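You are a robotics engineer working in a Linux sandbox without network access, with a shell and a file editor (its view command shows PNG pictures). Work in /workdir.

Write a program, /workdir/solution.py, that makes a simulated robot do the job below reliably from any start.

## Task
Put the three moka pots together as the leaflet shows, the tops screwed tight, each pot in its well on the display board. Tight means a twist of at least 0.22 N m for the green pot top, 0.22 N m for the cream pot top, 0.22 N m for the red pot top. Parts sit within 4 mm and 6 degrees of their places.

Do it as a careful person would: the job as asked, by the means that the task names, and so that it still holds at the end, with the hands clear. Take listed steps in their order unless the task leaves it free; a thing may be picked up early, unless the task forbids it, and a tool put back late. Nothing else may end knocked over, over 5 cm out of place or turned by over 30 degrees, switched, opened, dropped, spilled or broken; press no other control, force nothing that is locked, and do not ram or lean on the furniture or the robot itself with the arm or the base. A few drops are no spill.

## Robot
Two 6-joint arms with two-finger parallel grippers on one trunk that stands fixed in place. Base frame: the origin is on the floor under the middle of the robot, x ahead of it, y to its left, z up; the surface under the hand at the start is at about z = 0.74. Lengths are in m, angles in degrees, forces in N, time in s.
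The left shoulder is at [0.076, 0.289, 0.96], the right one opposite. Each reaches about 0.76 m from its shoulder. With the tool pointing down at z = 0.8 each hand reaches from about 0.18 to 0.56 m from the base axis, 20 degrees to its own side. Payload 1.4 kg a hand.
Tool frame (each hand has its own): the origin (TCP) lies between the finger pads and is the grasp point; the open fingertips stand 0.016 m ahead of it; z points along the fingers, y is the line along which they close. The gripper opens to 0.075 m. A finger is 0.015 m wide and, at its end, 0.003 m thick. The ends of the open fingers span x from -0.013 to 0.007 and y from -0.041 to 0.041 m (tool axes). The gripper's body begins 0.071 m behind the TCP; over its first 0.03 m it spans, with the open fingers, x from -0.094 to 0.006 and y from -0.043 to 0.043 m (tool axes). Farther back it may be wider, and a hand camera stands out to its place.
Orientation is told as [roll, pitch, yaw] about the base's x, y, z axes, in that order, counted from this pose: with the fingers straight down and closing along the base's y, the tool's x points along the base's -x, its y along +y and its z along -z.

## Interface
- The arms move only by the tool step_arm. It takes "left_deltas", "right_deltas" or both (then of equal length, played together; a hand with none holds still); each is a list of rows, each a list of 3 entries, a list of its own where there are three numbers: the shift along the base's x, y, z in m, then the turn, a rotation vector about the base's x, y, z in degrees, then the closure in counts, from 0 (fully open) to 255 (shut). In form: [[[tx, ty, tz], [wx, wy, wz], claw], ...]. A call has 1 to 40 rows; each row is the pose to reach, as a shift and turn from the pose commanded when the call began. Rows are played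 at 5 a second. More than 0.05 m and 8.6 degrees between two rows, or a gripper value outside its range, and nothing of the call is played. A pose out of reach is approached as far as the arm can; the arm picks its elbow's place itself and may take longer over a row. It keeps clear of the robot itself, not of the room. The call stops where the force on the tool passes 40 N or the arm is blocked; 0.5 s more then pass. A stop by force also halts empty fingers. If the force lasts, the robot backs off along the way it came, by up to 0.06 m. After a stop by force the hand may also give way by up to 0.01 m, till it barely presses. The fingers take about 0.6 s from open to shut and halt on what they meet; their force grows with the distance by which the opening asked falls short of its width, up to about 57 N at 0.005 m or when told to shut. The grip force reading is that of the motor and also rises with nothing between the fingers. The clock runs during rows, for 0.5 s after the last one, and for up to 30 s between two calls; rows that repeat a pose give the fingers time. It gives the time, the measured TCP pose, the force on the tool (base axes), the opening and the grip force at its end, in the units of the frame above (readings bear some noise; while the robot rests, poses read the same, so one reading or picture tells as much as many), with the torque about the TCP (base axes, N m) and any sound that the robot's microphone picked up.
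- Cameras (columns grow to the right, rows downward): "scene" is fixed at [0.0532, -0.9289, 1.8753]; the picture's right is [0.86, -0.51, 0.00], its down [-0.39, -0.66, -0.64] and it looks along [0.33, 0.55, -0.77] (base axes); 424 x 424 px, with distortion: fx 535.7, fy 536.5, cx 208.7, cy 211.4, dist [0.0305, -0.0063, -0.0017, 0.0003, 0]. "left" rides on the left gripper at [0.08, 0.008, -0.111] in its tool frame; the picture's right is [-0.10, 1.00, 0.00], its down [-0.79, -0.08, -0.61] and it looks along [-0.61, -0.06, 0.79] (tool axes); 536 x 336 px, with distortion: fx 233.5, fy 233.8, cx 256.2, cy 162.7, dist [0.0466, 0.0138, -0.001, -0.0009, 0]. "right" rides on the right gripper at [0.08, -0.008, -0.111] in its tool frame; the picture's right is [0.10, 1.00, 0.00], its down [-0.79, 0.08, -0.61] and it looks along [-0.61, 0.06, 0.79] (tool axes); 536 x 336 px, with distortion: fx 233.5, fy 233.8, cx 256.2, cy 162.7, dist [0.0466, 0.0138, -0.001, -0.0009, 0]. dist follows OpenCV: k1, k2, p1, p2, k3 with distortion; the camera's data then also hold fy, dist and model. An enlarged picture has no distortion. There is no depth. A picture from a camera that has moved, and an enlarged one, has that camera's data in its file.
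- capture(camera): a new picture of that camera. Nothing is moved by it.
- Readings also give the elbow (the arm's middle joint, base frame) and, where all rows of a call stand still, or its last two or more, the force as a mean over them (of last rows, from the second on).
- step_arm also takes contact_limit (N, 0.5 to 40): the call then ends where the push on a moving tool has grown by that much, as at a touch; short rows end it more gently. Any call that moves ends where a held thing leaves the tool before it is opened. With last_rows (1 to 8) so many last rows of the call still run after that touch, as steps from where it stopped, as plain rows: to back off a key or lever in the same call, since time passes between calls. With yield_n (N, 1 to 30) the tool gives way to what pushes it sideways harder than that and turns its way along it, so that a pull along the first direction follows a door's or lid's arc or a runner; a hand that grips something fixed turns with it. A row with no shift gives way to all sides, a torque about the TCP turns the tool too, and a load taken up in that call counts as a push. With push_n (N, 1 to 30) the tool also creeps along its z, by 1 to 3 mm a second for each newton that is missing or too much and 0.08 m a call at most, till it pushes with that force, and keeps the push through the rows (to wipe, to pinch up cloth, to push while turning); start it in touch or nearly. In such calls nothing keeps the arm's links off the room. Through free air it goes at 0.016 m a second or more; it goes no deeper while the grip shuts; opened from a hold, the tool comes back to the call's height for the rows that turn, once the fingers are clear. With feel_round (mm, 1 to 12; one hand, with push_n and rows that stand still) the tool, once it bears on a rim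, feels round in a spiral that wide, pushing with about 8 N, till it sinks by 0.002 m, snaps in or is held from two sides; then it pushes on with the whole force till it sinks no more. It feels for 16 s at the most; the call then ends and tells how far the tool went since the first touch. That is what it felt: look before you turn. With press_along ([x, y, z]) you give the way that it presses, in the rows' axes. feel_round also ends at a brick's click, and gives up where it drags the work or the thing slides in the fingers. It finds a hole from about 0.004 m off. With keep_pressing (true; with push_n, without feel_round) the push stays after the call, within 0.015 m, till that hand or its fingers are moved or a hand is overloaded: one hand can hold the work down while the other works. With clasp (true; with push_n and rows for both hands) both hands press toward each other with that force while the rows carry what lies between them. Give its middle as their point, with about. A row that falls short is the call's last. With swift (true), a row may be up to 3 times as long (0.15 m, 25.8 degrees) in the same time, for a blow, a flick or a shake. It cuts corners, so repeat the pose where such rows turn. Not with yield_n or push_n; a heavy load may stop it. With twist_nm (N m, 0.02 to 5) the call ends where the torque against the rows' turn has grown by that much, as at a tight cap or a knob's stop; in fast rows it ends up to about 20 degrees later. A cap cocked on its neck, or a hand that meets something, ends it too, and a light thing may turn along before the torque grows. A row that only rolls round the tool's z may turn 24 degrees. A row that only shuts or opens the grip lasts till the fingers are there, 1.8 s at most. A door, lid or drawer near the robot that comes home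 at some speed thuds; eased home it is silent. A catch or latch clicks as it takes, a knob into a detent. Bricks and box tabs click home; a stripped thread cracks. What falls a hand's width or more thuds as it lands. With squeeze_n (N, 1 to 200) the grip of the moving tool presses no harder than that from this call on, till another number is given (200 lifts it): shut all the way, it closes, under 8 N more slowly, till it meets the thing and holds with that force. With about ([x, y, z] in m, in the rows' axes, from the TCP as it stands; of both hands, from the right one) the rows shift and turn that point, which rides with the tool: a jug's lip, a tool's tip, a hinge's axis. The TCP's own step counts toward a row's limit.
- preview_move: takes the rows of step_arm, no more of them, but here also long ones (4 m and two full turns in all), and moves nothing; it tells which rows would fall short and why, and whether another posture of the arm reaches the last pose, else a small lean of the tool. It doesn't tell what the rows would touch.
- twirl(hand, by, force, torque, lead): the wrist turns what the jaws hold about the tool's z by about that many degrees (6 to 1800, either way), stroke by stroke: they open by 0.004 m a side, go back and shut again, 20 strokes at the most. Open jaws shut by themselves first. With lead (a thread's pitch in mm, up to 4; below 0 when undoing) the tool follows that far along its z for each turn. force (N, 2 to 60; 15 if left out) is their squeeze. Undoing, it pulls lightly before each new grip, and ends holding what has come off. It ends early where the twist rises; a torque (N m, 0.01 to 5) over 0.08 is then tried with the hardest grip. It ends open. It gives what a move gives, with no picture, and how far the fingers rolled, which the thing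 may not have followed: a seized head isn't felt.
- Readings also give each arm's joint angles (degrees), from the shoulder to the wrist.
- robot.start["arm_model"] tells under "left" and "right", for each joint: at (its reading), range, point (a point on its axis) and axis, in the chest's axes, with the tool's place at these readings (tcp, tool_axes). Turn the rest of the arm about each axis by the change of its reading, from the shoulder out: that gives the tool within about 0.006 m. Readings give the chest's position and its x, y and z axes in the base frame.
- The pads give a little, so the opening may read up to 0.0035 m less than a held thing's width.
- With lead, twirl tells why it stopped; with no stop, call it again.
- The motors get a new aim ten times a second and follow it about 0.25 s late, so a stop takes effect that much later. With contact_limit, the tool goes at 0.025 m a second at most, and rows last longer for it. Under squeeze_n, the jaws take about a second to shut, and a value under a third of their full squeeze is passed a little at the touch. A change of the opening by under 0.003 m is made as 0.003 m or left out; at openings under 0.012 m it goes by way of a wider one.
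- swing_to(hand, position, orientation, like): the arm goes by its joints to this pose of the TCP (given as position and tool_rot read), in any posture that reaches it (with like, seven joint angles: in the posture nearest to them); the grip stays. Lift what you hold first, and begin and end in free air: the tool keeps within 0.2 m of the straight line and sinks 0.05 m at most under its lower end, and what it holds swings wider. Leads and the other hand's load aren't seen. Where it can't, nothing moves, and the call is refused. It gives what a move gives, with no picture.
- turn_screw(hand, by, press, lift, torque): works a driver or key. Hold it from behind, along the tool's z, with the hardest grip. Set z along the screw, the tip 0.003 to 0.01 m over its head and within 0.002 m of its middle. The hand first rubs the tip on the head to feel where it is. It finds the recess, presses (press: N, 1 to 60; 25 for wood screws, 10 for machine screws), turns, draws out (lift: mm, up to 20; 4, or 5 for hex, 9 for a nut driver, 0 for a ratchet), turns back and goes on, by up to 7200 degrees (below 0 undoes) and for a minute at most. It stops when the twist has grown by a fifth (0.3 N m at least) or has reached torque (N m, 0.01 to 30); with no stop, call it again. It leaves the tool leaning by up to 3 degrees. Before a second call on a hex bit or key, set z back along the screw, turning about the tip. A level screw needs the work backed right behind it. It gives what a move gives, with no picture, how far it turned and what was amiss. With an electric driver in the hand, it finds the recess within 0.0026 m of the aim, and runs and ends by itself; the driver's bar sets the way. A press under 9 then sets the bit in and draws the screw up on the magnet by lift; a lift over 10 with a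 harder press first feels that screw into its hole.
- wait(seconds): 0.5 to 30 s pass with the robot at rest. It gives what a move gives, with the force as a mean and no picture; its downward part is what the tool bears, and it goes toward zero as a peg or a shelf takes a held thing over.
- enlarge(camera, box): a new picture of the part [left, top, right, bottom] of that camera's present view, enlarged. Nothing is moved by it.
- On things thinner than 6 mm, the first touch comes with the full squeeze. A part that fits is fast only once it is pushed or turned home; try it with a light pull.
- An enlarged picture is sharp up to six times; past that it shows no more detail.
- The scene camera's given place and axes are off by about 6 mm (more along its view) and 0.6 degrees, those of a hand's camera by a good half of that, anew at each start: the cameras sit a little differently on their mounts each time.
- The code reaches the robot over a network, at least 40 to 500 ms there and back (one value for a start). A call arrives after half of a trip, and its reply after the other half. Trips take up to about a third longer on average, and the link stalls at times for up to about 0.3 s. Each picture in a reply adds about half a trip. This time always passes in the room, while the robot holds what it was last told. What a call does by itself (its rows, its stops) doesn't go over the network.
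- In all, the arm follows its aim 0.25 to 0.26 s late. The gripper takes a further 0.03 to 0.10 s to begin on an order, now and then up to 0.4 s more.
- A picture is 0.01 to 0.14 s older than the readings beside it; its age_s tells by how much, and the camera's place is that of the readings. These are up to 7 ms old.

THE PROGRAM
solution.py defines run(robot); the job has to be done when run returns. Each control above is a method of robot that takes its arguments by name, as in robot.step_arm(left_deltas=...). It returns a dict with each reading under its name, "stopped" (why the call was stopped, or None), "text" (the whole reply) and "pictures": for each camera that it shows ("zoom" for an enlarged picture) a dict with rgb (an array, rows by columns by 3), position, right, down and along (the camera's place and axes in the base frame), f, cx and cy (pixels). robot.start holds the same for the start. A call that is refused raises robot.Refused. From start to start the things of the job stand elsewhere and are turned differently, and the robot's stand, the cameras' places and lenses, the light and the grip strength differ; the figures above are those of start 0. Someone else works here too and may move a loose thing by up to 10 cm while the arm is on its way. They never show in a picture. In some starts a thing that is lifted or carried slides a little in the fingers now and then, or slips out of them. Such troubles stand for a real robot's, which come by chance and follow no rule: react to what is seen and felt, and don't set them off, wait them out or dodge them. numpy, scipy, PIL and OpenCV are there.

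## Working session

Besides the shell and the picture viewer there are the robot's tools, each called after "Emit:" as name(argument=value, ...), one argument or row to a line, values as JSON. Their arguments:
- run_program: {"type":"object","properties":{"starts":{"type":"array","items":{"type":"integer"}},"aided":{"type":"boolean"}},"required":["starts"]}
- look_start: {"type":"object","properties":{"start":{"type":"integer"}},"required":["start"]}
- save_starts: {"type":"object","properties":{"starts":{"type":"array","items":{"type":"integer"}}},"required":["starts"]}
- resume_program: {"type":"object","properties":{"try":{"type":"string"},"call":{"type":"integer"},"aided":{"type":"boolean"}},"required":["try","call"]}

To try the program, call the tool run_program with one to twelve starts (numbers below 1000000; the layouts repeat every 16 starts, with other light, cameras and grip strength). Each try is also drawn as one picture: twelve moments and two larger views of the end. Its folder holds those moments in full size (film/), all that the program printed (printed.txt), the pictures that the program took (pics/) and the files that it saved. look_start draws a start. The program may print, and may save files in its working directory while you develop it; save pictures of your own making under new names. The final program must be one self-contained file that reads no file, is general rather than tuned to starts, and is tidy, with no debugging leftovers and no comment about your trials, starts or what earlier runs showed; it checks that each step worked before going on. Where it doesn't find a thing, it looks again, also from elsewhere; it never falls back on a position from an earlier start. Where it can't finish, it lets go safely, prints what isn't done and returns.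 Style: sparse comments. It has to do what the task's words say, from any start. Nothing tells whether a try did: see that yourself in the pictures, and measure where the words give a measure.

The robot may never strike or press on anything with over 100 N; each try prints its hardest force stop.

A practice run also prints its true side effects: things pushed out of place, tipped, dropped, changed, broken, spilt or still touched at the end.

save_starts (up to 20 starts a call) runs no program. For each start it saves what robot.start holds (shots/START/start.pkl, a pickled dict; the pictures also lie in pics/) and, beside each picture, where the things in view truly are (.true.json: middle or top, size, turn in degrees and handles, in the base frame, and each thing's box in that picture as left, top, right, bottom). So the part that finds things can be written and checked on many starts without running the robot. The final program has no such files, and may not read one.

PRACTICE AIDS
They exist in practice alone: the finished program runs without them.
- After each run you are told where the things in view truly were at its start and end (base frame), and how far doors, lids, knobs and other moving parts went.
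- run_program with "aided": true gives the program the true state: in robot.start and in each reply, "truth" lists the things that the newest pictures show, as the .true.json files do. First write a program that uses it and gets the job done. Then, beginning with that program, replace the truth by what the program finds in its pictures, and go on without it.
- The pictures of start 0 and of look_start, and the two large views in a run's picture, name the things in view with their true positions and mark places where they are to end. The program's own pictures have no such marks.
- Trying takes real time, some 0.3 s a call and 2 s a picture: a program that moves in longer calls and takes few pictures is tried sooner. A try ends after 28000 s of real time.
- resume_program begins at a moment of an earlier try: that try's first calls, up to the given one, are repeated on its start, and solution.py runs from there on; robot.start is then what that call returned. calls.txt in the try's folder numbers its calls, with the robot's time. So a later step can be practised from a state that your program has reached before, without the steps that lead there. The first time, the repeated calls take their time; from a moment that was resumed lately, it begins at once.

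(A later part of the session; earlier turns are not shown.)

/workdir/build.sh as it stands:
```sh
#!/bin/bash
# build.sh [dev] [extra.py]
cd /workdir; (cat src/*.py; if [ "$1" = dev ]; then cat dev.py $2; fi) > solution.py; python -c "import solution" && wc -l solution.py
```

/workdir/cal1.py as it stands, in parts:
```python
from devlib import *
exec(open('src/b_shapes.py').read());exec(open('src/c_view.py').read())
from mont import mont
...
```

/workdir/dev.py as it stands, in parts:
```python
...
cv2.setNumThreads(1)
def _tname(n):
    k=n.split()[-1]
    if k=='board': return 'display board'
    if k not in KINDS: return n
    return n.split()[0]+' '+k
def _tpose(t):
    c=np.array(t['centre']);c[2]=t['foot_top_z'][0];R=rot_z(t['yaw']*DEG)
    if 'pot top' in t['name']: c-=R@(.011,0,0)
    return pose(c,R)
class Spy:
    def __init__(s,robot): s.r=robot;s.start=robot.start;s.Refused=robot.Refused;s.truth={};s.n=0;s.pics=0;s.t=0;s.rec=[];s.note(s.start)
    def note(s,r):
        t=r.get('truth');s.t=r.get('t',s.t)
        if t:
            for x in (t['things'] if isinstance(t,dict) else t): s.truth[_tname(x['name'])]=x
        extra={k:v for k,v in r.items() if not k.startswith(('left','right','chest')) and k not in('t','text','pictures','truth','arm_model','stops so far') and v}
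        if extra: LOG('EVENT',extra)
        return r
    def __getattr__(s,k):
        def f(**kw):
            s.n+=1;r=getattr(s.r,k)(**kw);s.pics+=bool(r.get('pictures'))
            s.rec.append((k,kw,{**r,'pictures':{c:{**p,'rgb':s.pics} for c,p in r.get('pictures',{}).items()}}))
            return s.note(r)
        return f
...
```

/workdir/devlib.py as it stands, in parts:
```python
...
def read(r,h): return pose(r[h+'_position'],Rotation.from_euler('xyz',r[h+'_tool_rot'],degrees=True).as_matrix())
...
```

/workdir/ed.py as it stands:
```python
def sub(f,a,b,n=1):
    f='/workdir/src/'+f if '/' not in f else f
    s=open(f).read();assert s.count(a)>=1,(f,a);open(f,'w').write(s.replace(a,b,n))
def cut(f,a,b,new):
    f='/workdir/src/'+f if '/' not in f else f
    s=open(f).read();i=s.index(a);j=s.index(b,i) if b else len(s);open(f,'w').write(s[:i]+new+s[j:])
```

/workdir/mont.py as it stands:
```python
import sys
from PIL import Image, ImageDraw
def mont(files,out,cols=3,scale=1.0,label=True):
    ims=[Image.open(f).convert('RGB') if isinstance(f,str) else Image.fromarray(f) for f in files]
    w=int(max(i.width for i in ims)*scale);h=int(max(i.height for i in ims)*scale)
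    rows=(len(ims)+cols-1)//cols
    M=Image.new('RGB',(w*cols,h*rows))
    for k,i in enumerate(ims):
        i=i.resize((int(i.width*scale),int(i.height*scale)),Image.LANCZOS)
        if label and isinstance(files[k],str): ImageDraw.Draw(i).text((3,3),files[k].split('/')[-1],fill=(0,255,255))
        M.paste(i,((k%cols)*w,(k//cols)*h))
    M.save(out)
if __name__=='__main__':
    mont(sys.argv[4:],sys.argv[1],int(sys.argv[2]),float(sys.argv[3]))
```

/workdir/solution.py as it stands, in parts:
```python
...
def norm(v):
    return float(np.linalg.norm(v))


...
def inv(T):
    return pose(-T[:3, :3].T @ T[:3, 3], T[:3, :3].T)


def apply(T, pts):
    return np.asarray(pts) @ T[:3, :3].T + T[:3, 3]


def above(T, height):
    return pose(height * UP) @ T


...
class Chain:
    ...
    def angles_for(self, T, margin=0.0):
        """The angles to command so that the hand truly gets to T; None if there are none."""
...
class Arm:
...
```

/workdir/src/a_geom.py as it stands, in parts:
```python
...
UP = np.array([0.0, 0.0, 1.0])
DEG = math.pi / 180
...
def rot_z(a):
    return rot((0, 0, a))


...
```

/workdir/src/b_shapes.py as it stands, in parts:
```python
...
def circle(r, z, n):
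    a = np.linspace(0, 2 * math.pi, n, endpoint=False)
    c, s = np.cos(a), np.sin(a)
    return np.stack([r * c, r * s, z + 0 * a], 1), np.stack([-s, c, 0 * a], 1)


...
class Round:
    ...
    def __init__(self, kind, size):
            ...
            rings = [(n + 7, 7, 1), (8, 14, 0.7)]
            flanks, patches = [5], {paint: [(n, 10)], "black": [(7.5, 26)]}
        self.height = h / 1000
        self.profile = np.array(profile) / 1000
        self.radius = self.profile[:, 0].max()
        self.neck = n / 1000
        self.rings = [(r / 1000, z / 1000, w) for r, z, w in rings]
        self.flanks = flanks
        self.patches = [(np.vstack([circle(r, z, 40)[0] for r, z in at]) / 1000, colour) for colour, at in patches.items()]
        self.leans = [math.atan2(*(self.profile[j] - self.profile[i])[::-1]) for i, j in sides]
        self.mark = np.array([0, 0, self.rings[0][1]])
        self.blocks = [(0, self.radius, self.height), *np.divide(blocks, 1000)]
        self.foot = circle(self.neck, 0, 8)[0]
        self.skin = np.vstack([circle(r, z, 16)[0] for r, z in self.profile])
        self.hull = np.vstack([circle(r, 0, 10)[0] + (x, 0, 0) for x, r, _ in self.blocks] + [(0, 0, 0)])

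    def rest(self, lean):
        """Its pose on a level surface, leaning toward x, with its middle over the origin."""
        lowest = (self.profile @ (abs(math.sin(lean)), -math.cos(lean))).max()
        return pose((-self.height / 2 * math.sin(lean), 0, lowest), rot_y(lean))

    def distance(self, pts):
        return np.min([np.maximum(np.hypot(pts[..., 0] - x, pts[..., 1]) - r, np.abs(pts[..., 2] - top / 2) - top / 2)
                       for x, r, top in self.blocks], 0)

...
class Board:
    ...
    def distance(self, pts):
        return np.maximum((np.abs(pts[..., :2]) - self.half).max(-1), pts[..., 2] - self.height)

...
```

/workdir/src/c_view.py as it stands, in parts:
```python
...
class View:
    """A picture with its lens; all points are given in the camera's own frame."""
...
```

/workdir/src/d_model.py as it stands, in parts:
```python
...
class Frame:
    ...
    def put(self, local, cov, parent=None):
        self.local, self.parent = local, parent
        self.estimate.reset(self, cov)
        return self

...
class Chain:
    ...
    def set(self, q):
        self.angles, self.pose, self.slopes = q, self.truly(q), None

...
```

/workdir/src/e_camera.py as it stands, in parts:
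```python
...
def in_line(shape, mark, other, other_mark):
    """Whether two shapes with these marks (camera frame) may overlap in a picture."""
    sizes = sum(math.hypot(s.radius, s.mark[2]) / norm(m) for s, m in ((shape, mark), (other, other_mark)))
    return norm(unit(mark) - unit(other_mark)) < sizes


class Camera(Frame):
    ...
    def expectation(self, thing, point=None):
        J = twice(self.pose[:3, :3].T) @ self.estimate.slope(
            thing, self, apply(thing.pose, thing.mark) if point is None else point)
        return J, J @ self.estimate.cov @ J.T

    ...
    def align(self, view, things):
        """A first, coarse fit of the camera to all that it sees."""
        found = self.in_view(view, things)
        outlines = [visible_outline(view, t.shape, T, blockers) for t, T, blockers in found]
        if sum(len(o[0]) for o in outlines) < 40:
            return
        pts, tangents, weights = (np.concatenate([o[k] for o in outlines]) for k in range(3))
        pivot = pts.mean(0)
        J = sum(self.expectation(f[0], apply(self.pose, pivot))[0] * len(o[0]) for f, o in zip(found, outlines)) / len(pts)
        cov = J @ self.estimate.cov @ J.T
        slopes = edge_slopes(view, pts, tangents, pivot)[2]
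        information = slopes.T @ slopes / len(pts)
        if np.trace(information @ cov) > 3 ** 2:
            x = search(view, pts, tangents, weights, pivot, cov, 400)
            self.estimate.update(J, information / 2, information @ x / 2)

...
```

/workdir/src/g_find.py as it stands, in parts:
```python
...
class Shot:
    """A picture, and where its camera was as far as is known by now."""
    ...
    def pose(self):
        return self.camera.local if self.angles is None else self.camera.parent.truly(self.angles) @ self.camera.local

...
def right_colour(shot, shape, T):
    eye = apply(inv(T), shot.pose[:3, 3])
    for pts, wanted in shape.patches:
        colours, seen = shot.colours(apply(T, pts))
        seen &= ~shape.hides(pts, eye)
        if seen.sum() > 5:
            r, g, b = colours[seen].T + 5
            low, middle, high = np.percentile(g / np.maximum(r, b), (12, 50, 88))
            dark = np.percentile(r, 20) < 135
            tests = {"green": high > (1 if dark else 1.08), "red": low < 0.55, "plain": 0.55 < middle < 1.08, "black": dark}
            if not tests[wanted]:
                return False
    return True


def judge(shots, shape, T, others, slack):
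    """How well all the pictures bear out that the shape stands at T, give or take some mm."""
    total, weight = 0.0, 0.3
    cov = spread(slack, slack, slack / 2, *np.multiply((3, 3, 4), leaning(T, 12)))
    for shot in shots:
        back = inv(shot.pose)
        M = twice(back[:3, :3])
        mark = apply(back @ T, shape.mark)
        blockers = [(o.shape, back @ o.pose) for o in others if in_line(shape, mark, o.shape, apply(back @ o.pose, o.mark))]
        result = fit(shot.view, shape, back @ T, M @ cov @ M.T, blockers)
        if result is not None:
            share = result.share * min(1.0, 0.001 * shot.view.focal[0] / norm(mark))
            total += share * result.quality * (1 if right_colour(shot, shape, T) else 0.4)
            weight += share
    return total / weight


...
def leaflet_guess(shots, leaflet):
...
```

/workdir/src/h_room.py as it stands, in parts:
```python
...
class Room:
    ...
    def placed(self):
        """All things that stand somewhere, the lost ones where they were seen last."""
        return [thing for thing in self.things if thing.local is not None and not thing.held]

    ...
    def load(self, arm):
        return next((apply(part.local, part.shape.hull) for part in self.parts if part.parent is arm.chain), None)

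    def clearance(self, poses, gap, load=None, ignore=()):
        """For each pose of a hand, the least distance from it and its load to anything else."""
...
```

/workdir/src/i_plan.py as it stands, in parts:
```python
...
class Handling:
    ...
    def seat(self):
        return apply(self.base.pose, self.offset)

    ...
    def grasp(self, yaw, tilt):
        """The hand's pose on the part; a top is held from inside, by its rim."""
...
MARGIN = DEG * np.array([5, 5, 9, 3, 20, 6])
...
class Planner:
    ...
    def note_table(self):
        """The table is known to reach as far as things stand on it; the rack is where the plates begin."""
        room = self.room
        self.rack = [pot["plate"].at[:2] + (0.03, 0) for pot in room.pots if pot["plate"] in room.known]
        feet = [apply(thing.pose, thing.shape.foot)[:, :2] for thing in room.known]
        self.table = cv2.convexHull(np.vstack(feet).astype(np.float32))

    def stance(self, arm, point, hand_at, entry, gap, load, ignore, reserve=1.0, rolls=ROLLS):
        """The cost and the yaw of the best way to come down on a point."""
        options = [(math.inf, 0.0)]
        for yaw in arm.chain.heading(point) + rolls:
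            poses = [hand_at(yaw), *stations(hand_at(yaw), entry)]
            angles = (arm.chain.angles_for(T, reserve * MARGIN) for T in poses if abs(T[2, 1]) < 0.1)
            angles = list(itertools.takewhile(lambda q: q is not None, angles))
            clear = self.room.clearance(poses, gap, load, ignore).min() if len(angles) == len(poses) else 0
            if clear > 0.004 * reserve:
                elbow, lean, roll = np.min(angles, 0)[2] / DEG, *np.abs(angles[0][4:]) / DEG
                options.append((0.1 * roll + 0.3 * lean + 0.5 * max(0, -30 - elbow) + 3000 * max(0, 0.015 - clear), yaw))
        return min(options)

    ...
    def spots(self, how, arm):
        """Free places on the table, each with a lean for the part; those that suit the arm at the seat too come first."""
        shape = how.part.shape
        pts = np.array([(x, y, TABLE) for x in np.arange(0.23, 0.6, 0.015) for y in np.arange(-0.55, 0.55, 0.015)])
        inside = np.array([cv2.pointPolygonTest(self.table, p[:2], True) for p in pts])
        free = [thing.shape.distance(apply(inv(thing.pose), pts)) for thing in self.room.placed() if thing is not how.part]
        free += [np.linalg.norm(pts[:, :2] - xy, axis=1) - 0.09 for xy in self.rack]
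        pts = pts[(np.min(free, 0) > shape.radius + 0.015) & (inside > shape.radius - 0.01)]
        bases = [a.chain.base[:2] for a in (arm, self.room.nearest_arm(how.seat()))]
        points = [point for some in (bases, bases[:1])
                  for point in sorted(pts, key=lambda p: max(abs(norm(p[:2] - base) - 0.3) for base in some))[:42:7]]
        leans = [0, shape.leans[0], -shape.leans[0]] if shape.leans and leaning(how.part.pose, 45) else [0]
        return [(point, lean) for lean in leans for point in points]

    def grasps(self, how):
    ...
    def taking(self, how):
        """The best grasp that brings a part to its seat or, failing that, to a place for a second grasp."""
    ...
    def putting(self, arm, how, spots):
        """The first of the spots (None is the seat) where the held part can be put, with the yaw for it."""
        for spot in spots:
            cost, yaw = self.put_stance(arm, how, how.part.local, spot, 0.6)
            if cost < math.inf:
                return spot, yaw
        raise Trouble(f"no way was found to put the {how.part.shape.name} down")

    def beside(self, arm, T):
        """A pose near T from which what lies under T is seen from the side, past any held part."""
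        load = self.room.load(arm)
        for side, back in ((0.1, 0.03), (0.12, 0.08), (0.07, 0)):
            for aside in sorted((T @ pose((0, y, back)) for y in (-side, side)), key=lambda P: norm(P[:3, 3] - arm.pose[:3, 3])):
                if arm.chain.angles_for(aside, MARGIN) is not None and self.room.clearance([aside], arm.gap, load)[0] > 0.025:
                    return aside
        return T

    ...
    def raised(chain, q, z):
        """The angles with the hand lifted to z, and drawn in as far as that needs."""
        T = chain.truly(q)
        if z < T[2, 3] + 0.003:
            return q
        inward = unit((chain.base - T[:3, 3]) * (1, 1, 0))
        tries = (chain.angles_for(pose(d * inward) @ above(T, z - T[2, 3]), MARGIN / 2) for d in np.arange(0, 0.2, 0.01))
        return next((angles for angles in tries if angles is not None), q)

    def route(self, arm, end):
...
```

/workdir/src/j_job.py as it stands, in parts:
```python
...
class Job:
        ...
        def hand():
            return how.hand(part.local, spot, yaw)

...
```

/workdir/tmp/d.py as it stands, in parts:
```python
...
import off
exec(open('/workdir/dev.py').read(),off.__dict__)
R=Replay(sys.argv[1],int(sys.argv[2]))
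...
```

```bash
cd /workdir && cat > tmp/e.py <<'E'
from ed import *
sub('b_shapes.py','''        self.patches = [(np.vstack([circle(r, z, 40)[0] for r, z in at]) / 1000, colour) for colour, at in patches.items()]
''','''        self.patches = [(np.vstack([circle(r, z, 40)[0] for r, z in at]) / 1000, colour)
                        for colour, at in patches.items()]
''')
sub('e_camera.py','''        J = sum(self.expectation(f[0], apply(self.pose, pivot))[0] * len(o[0]) for f, o in zip(found, outlines)) / len(pts)
''','''        J = np.average([self.expectation(f[0], apply(self.pose, pivot))[0] for f in found], 0,
                       [len(o[0]) for o in outlines])
''')
sub('g_find.py','''            tests = {"green": high > (1 if dark else 1.08), "red": low < 0.55, "plain": 0.55 < middle < 1.08, "black": dark}
''','''            tests = {"green": high > (1 if dark else 1.08), "red": low < 0.55,
                     "plain": 0.55 < middle < 1.08, "black": dark}
''')
sub('g_find.py','''        blockers = [(o.shape, back @ o.pose) for o in others if in_line(shape, mark, o.shape, apply(back @ o.pose, o.mark))]
''','''        blockers = [(o.shape, back @ o.pose) for o in others
                    if in_line(shape, mark, o.shape, apply(back @ o.pose, o.mark))]
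''')
sub('i_plan.py','''                options.append((0.1 * roll + 0.3 * lean + 0.5 * max(0, -30 - elbow) + 3000 * max(0, 0.015 - clear), yaw))
''','''                cost = 0.1 * roll + 0.3 * lean + 0.5 * max(0, -30 - elbow) + 3000 * max(0, 0.015 - clear)
                options.append((cost, yaw))
''')
sub('i_plan.py','''"""Free places on the table, each with a lean for the part; those that suit the arm at the seat too come first."""''',
 '''"""Free places on the table, each with a lean for the part; first those that suit the seat's arm too."""''')
sub('i_plan.py','''        free = [thing.shape.distance(apply(inv(thing.pose), pts)) for thing in self.room.placed() if thing is not how.part]
''','''        free = [thing.shape.distance(apply(inv(thing.pose), pts))
                for thing in self.room.placed() if thing is not how.part]
''')
cut('i_plan.py','''            for aside in sorted(''','''        return T
''','''            poses = [T @ pose((0, y, back)) for y in (-side, side)]
            for aside in sorted(poses, key=lambda P: norm(P[:3, 3] - arm.pose[:3, 3])):
                clear = self.room.clearance([aside], arm.gap, load)[0]
                if clear > 0.025 and arm.chain.angles_for(aside, MARGIN) is not None:
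                    return aside
''')
sub('i_plan.py','''        tries = (chain.angles_for(pose(d * inward) @ above(T, z - T[2, 3]), MARGIN / 2) for d in np.arange(0, 0.2, 0.01))
''','''        tries = (chain.angles_for(pose(d * inward) @ above(T, z - T[2, 3]), MARGIN / 2)
                 for d in np.arange(0, 0.2, 0.01))
''')
E
PYTHONPATH=. python tmp/e.py; awk 'length>120{print FILENAME": "FNR": "length}' src/*.py; ./build.sh dev; python undefined.py; ./build.sh; python undefined.py; grep -n "open(\|pickle\|truth" solution.py
```

```text
1906 solution.py
undefined set()
unused {'__getattr__'} {'told'}
1800 solution.py
undefined set()
unused set() set()
```

Emit:
run_program(
  starts=[96,97,98,99,100,101],
)

```text
start 96: the program ran to its end; ended at 770 s after 441 calls; force stops 0; side effects: none; picture: runs/028_start96/film.png
truly, at the start (base frame, m): beech display board middle [0.355, -0.156, 0.749], turned -93.0 degrees; small boiler middle [0.558, 0.042, 0.766], turned -31.0 degrees; small coffee funnel middle [0.638, -0.257, 0.762], turned -94.0 degrees; small filter plate middle [0.484, -0.089, 0.762], turned -87.0 degrees; green pot lid middle [0.403, -0.566, 0.754], turned 165.0 degrees; medium boiler middle [0.327, 0.13, 0.77], turned -156.0 degrees; medium coffee funnel middle [0.485, 0.139, 0.766], turned -80.0 degrees; medium filter plate middle [0.489, -0.169, 0.762], turned -87.0 degrees; cream pot lid middle [0.36, 0.243, 0.754], turned -81.0 degrees; large boiler middle [0.697, 0.085, 0.774], turned 73.0 degrees; large coffee funnel middle [0.563, -0.164, 0.776], turned -87.0 degrees; large filter plate middle [0.494, -0.249, 0.762], turned -87.0 degrees; red pot lid middle [0.571, 0.239, 0.754], turned -96.0 degrees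; green pot top middle [0.576, -0.369, 0.773], turned -26.0 degrees; cream pot top middle [0.396, -0.447, 0.777], turned -156.0 degrees; red pot top middle [0.54, -0.53, 0.781], turned 58.0 degrees
truly, at the end (base frame, m): beech display board middle [0.354, -0.156, 0.749], turned -93.0 degrees; small boiler middle [0.367, -0.02, 0.778], turned -139.0 degrees; green pot lid middle [0.366, -0.02, 0.869], turned -105.0 degrees; medium boiler middle [0.36, -0.15, 0.782], turned -145.0 degrees; cream pot lid middle [0.359, -0.15, 0.885], turned -125.0 degrees; large boiler middle [0.782, 0.043, 0.774], turned 74.0 degrees; large coffee funnel middle [0.563, -0.164, 0.776], turned -87.0 degrees; large filter plate middle [0.494, -0.249, 0.762], turned -87.0 degrees; red pot lid middle [0.571, 0.239, 0.754], turned -96.0 degrees; green pot top middle [0.366, -0.031, 0.827], turned -93.0 degrees; cream pot top middle [0.36, -0.161, 0.839], turned -93.0 degrees; red pot top middle [0.54, -0.53, 0.781], turned 58.0 degrees
large boiler: the large boiler is not where it was
large boiler: no way was found to take the large boiler
large boiler: no way was found to take the large boiler
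large boiler: no way was found to take the large boiler
large boiler: no way was found to take the large boiler
large boiler: no way was found to take the large boiler
not done: large boiler, large funnel, large plate, red top, red lid

start 97: the program ran to its end; ended at 997 s after 606 calls; force stops 0; side effects: none; picture: runs/028_start97/film.png
truly, at the start (base frame, m): beech display board middle [0.323, -0.068, 0.749], turned -92.0 degrees; small boiler middle [0.308, 0.346, 0.766], turned -130.0 degrees; small coffee funnel middle [0.57, -0.132, 0.768], turned -81.0 degrees; small filter plate middle [0.473, 0.015, 0.762], turned -81.0 degrees; green pot lid middle [0.293, -0.462, 0.754], turned 10.0 degrees; medium boiler middle [0.521, 0.142, 0.77], turned 164.0 degrees; medium coffee funnel middle [0.573, 0.027, 0.766], turned -81.0 degrees; medium filter plate middle [0.485, -0.064, 0.762], turned -81.0 degrees; cream pot lid middle [0.326, 0.207, 0.754], turned 99.0 degrees; large boiler middle [0.644, 0.191, 0.774], turned 92.0 degrees; large coffee funnel middle [0.558, -0.053, 0.776], turned -81.0 degrees; large filter plate middle [0.497, -0.143, 0.762], turned -81.0 degrees; red pot lid middle [0.548, 0.307, 0.754], turned 36.0 degrees; green pot top middle [0.561, -0.25, 0.773], turned -7.0 degrees; cream pot top middle [0.313, -0.339, 0.777], turned 9.0 degrees; red pot top middle [0.518, -0.401, 0.781], turned -128.0 degrees
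truly, at the end (base frame, m): beech display board middle [0.322, -0.068, 0.749], turned -92.0 degrees; small boiler middle [0.333, 0.067, 0.778], turned 78.0 degrees; green pot lid middle [0.333, 0.067, 0.869], turned -152.0 degrees; medium boiler middle [0.327, -0.063, 0.782], turned 4.0 degrees; cream pot lid middle [0.328, -0.064, 0.885], turned 65.0 degrees; large boiler middle [0.322, -0.199, 0.786], turned 74.0 degrees; red pot lid middle [0.324, -0.199, 0.901], turned -27.0 degrees; green pot top middle [0.333, 0.056, 0.827], turned -88.0 degrees; cream pot top middle [0.327, -0.074, 0.839], turned -91.0 degrees; red pot top middle [0.323, -0.21, 0.851], turned -89.0 degrees
all three pots are put together

start 98: the program ran to its end; ended at 1024 s after 607 calls; force stops 0; side effects: none; picture: runs/028_start98/film.png
truly, at the start (base frame, m): beech display board middle [0.275, -0.024, 0.749], turned -97.0 degrees; small boiler middle [0.52, 0.265, 0.766], turned -147.0 degrees; small coffee funnel middle [0.532, -0.128, 0.762], turned -98.0 degrees; small filter plate middle [0.411, 0.06, 0.762], turned -90.0 degrees; green pot lid middle [0.323, -0.436, 0.754], turned 123.0 degrees; medium boiler middle [0.241, 0.288, 0.77], turned 76.0 degrees; medium coffee funnel middle [0.519, 0.06, 0.766], turned -94.0 degrees; medium filter plate middle [0.411, -0.02, 0.762], turned -90.0 degrees; cream pot lid middle [0.22, 0.428, 0.754], turned 100.0 degrees; large boiler middle [0.372, 0.302, 0.774], turned -81.0 degrees; large coffee funnel middle [0.485, -0.02, 0.776], turned -90.0 degrees; large filter plate middle [0.411, -0.1, 0.762], turned -90.0 degrees; red pot lid middle [0.354, 0.427, 0.754], turned -122.0 degrees; green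 pot top middle [0.435, -0.24, 0.773], turned -4.0 degrees; cream pot top middle [0.264, -0.3, 0.777], turned 34.0 degrees; red pot top middle [0.526, -0.374, 0.781], turned -99.0 degrees
truly, at the end (base frame, m): beech display board middle [0.274, -0.024, 0.749], turned -97.0 degrees; small boiler middle [0.296, 0.108, 0.778], turned 66.0 degrees; green pot lid middle [0.297, 0.108, 0.869], turned -151.0 degrees; medium boiler middle [0.281, -0.019, 0.782], turned 166.0 degrees; cream pot lid middle [0.281, -0.018, 0.885], turned -37.0 degrees; large boiler middle [0.262, -0.155, 0.786], turned -159.0 degrees; red pot lid middle [0.263, -0.154, 0.901], turned 146.0 degrees; green pot top middle [0.294, 0.097, 0.827], turned -99.0 degrees; cream pot top middle [0.279, -0.03, 0.839], turned -99.0 degrees; red pot top middle [0.261, -0.166, 0.851], turned -96.0 degrees
all three pots are put together

start 99: the program ran to its end; ended at 1220 s after 666 calls; force stops 0; side effects: none; picture: runs/028_start99/film.png
truly, at the start (base frame, m): beech display board middle [0.358, -0.087, 0.749], turned -92.0 degrees; small boiler middle [0.502, 0.079, 0.766], turned -117.0 degrees; small coffee funnel middle [0.576, -0.196, 0.768], turned -87.0 degrees; small filter plate middle [0.494, -0.04, 0.762], turned -87.0 degrees; green pot lid middle [0.33, -0.544, 0.754], turned 102.0 degrees; medium boiler middle [0.335, 0.179, 0.77], turned -117.0 degrees; medium coffee funnel middle [0.604, 0.072, 0.766], turned -59.0 degrees; medium filter plate middle [0.498, -0.12, 0.762], turned -87.0 degrees; cream pot lid middle [0.339, 0.326, 0.754], turned 18.0 degrees; large boiler middle [0.49, 0.205, 0.774], turned -99.0 degrees; large coffee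 funnel middle [0.572, -0.117, 0.776], turned -87.0 degrees; large filter plate middle [0.502, -0.2, 0.762], turned -87.0 degrees; red pot lid middle [0.722, 0.218, 0.754], turned 93.0 degrees; green pot top middle [0.541, -0.306, 0.773], turned 0.0 degrees; cream pot top middle [0.445, -0.466, 0.777], turned -79.0 degrees; red pot top middle [0.627, -0.415, 0.781], turned -33.0 degrees
truly, at the end (base frame, m): beech display board middle [0.357, -0.087, 0.749], turned -92.0 degrees; small boiler middle [0.368, 0.047, 0.778], turned 7.0 degrees; green pot lid middle [0.368, 0.047, 0.869], turned 84.0 degrees; medium boiler middle [0.363, -0.083, 0.782], turned -77.0 degrees; cream pot lid middle [0.364, -0.083, 0.885], turned -30.0 degrees; large boiler middle [0.358, -0.218, 0.786], turned 159.0 degrees; red pot lid middle [0.358, -0.217, 0.901], turned 40.0 degrees; green pot top middle [0.367, 0.036, 0.827], turned -92.0 degrees; cream pot top middle [0.363, -0.094, 0.839], turned -92.0 degrees; red pot top middle [0.358, -0.229, 0.851], turned -90.0 degrees
cream lid: the cream lid is not where it was
all three pots are put together

start 100: the program ran to its end; ended at 1113 s after 631 calls; force stops 0; side effects: none; picture: runs/028_start100/film.png
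truly, at the start (base frame, m): beech display board middle [0.304, -0.147, 0.749], turned -91.0 degrees; small boiler middle [0.521, 0.077, 0.766], turned -86.0 degrees; small coffee funnel middle [0.535, -0.191, 0.768], turned -92.0 degrees; small filter plate middle [0.467, -0.029, 0.762], turned -92.0 degrees; green pot lid middle [0.396, -0.614, 0.754], turned -80.0 degrees; medium boiler middle [0.299, 0.13, 0.77], turned -48.0 degrees; medium coffee funnel middle [0.541, -0.031, 0.772], turned -92.0 degrees; medium filter plate middle [0.464, -0.109, 0.762], turned -92.0 degrees; cream pot lid middle [0.305, 0.3, 0.754], turned -180.0 degrees; large boiler middle [0.421, 0.189, 0.774], turned -88.0 degrees; large coffee funnel middle [0.538, -0.111, 0.776], turned -92.0 degrees; large filter plate middle [0.461, -0.189, 0.762], turned -92.0 degrees; red pot lid middle [0.472, 0.331, 0.754], turned 97.0 degrees; green pot top middle [0.462, -0.324, 0.773], turned -32.0 degrees; cream pot top middle [0.315, -0.439, 0.777], turned 168.0 degrees; red pot top middle [0.535, -0.494, 0.781], turned -71.0 degrees
truly, at the end (base frame, m): beech display board middle [0.303, -0.147, 0.749], turned -91.0 degrees; small boiler middle [0.31, -0.011, 0.778], turned -179.0 degrees; green pot lid middle [0.31, -0.013, 0.869], turned 15.0 degrees; medium boiler middle [0.308, -0.141, 0.782], turned -116.0 degrees; cream pot lid middle [0.309, -0.141, 0.885], turned 79.0 degrees; large boiler middle [0.305, -0.277, 0.786], turned -157.0 degrees; red pot lid middle [0.304, -0.277, 0.901], turned 55.0 degrees; green pot top middle [0.31, -0.022, 0.827], turned -93.0 degrees; cream pot top middle [0.308, -0.152, 0.839], turned -90.0 degrees; red pot top middle [0.305, -0.288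, 0.851], turned -87.0 degrees
large funnel: stopped in row 4 (right hand): the held thing left the tool; the commanded pose is now the measured one
all three pots are put together

start 101: the program ran to its end; ended at 1177 s after 651 calls; force stops 0; side effects: none; picture: runs/028_start101/film.png
truly, at the start (base frame, m): beech display board middle [0.335, -0.11, 0.749], turned -85.0 degrees; small boiler middle [0.465, 0.115, 0.766], turned -94.0 degrees; small coffee funnel middle [0.562, -0.204, 0.762], turned -66.0 degrees; small filter plate middle [0.461, -0.04, 0.762], turned -90.0 degrees; green pot lid middle [0.283, -0.395, 0.754], turned -14.0 degrees; medium boiler middle [0.306, 0.158, 0.77], turned -88.0 degrees; medium coffee funnel middle [0.562, -0.096, 0.766], turned -107.0 degrees; medium filter plate middle [0.461, -0.12, 0.762], turned -90.0 degrees; cream pot lid middle [0.301, 0.278, 0.754], turned -52.0 degrees; large boiler middle [0.432, 0.234, 0.774], turned 164.0 degrees; large coffee funnel middle [0.575, 0.161, 0.77], turned 96.0 degrees; large filter plate middle [0.461, -0.2, 0.762], turned -90.0 degrees; red pot lid middle [0.574, 0.328, 0.754], turned 96.0 degrees; green pot top middle [0.535, -0.319, 0.773], turned -51.0 degrees; cream pot top middle [0.401, -0.441, 0.777], turned 65.0 degrees; red pot top middle [0.547, -0.458, 0.781], turned -94.0 degrees
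truly, at the end (base frame, m): beech display board middle [0.333, -0.109, 0.749], turned -85.0 degrees; small boiler middle [0.326, 0.024, 0.778], turned 121.0 degrees; green pot lid middle [0.325, 0.024, 0.869], turned 62.0 degrees; medium boiler middle [0.338, -0.103, 0.782], turned 71.0 degrees; cream pot lid middle [0.338, -0.104, 0.885], turned -61.0 degrees; large boiler middle [0.351, -0.239, 0.786], turned 123.0 degrees; red pot lid middle [0.351, -0.24, 0.901], turned 31.0 degrees; green pot top middle [0.327, 0.014, 0.827], turned -86.0 degrees; cream pot top middle [0.339, -0.114, 0.839], turned -83.0 degrees; red pot top middle [0.352, -0.249, 0.851], turned -83.0 degrees
green lid: stopped in row 5 (right hand): the held thing left the tool; the commanded pose is now the measured one
all three pots are put together
```

```bash
cd /workdir; cat t16.py; ls shots; ls shots/0 shots/0/pics 2>/dev/null; python - <<'E'
import json,glob
f=glob.glob('/workdir/shots/0/pics/*scene*.true.json')[0];d=json.load(open(f));t=d['things'] if isinstance(d,dict) else d
print(d.keys() if isinstance(d,dict) else '');print(t[0]);print([x['name'] for x in t])
E
```

```text
# planner on lying parts at random places
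from rep import *
rng=np.random.default_rng(int(sys.argv[3]));kind=sys.argv[2]
job=replay(sys.argv[1],int(sys.argv[4]));room=job.room
for p in room.parts:
    if p.held: room.lose(p);p.parent=None;p.local=None
how=[h for h in job.steps if h.part.shape.kind==kind and not h.done()][-1];part=how.part;n=0
while n<14:
    xy=rng.uniform((.3,-.35),(.62,.35));T=pose((*xy,TABLE),rot_z(rng.uniform(-3.14,3.14)))@part.shape.rest(part.shape.leans[0])
    if min(t.shape.distance(apply(inv(t.pose)@T,part.shape.skin)).min() for t in room.placed() if t is not part)<.008: continue
    n+=1;part.put(T,np.zeros((6,6)));out=[];t0=time.time()
    try:
        for k in range(4):
            p=job.planner.taking(how);p.arm.chain.set(p.arm.chain.angles_for(how.grasp(p.yaw,p.tilt)));part.put(inv(p.arm.pose)@part.pose,np.zeros((6,6)),p.arm.chain)
            spot,yaw=job.planner.putting(p.arm,how,[None,*job.planner.spots(how,p.arm)]);out.append('%s t%.0f -> %s'%(p.arm.name[0],p.tilt/DEG,spot and (spot[0][:2],round(spot[1]/DEG))))
            part.put(how.hand(part.local,spot,yaw)@part.local,np.zeros((6,6)))
            if not spot: break
    except Trouble as e: out.append('FAIL')
    print(xy,'dir %.0f'%(math.atan2(T[1,2],T[0,2])/DEG),' | '.join(out).replace('array',''),'%.0fs'%(time.time()-t0),flush=True)
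0
1
10
11
12
13
14
15
2
3
4
5
6
7
8
9
shots/0:
pics
start.pkl

shots/0/pics:
000_left.json
000_left.png
000_left.true.json
000_right.json
000_right.png
000_right.true.json
000_scene.json
000_scene.png
000_scene.true.json
dict_keys(['time_s', 'things'])
{'name': 'beech display board', 'centre': [0.355, -0.156, 0.749], 'size': [0.38, 0.12, 0.019], 'yaw': -93.0, 'tilt': 0, 'foot_top_z': [0.74, 0.759], 'box': [113, 196, 217, 318]}
['beech display board', 'small boiler', 'small coffee funnel', 'small filter plate', 'green pot lid', 'medium boiler', 'medium coffee funnel', 'medium filter plate', 'cream pot lid', 'large boiler', 'large coffee funnel', 'large filter plate', 'red pot lid', 'green pot top', 'cream pot top', 'red pot top']
```

View /workdir/runs/028_start96/film.png

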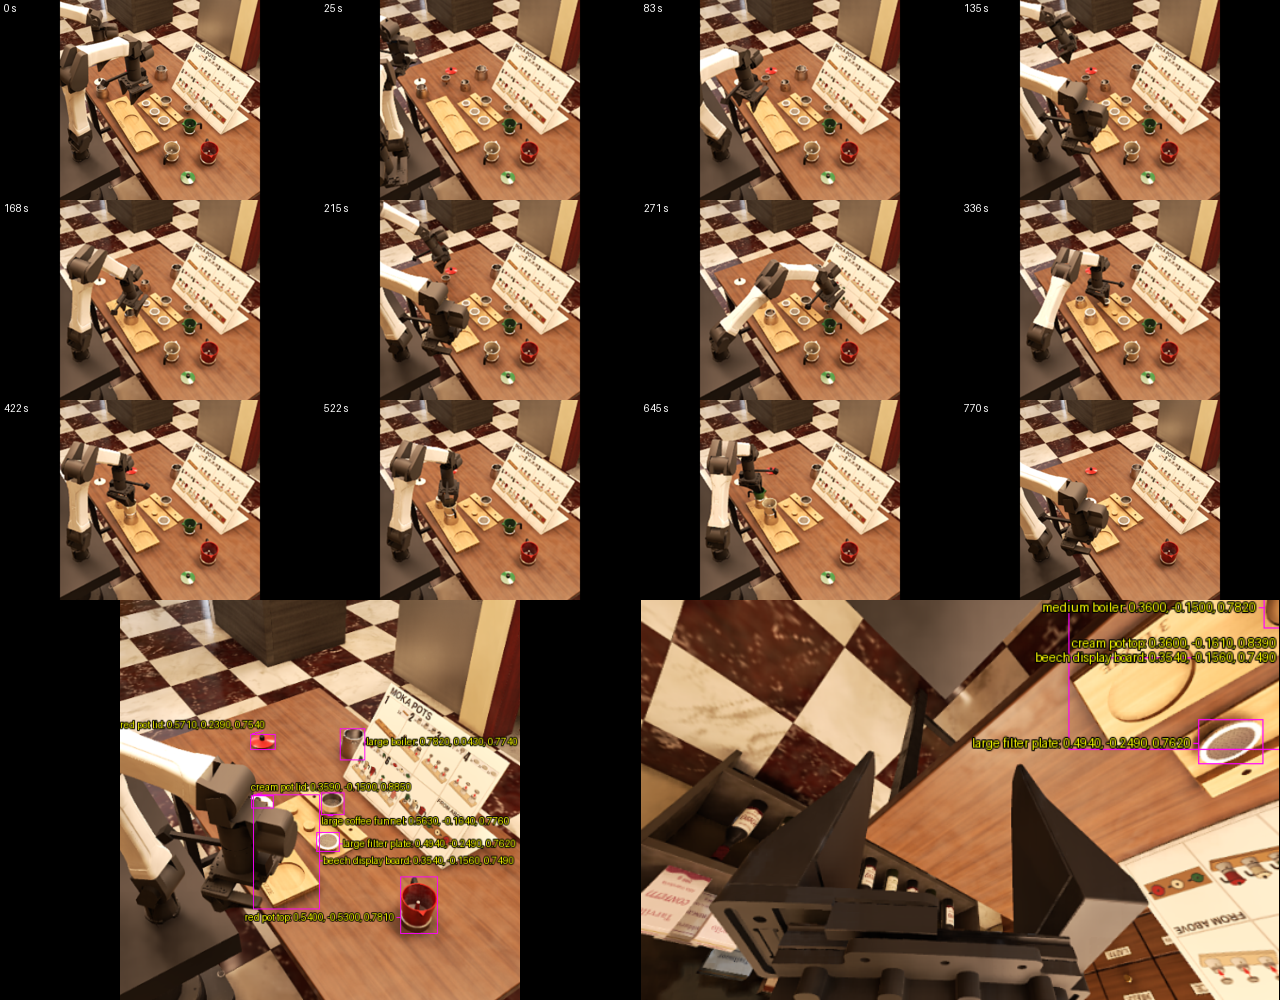

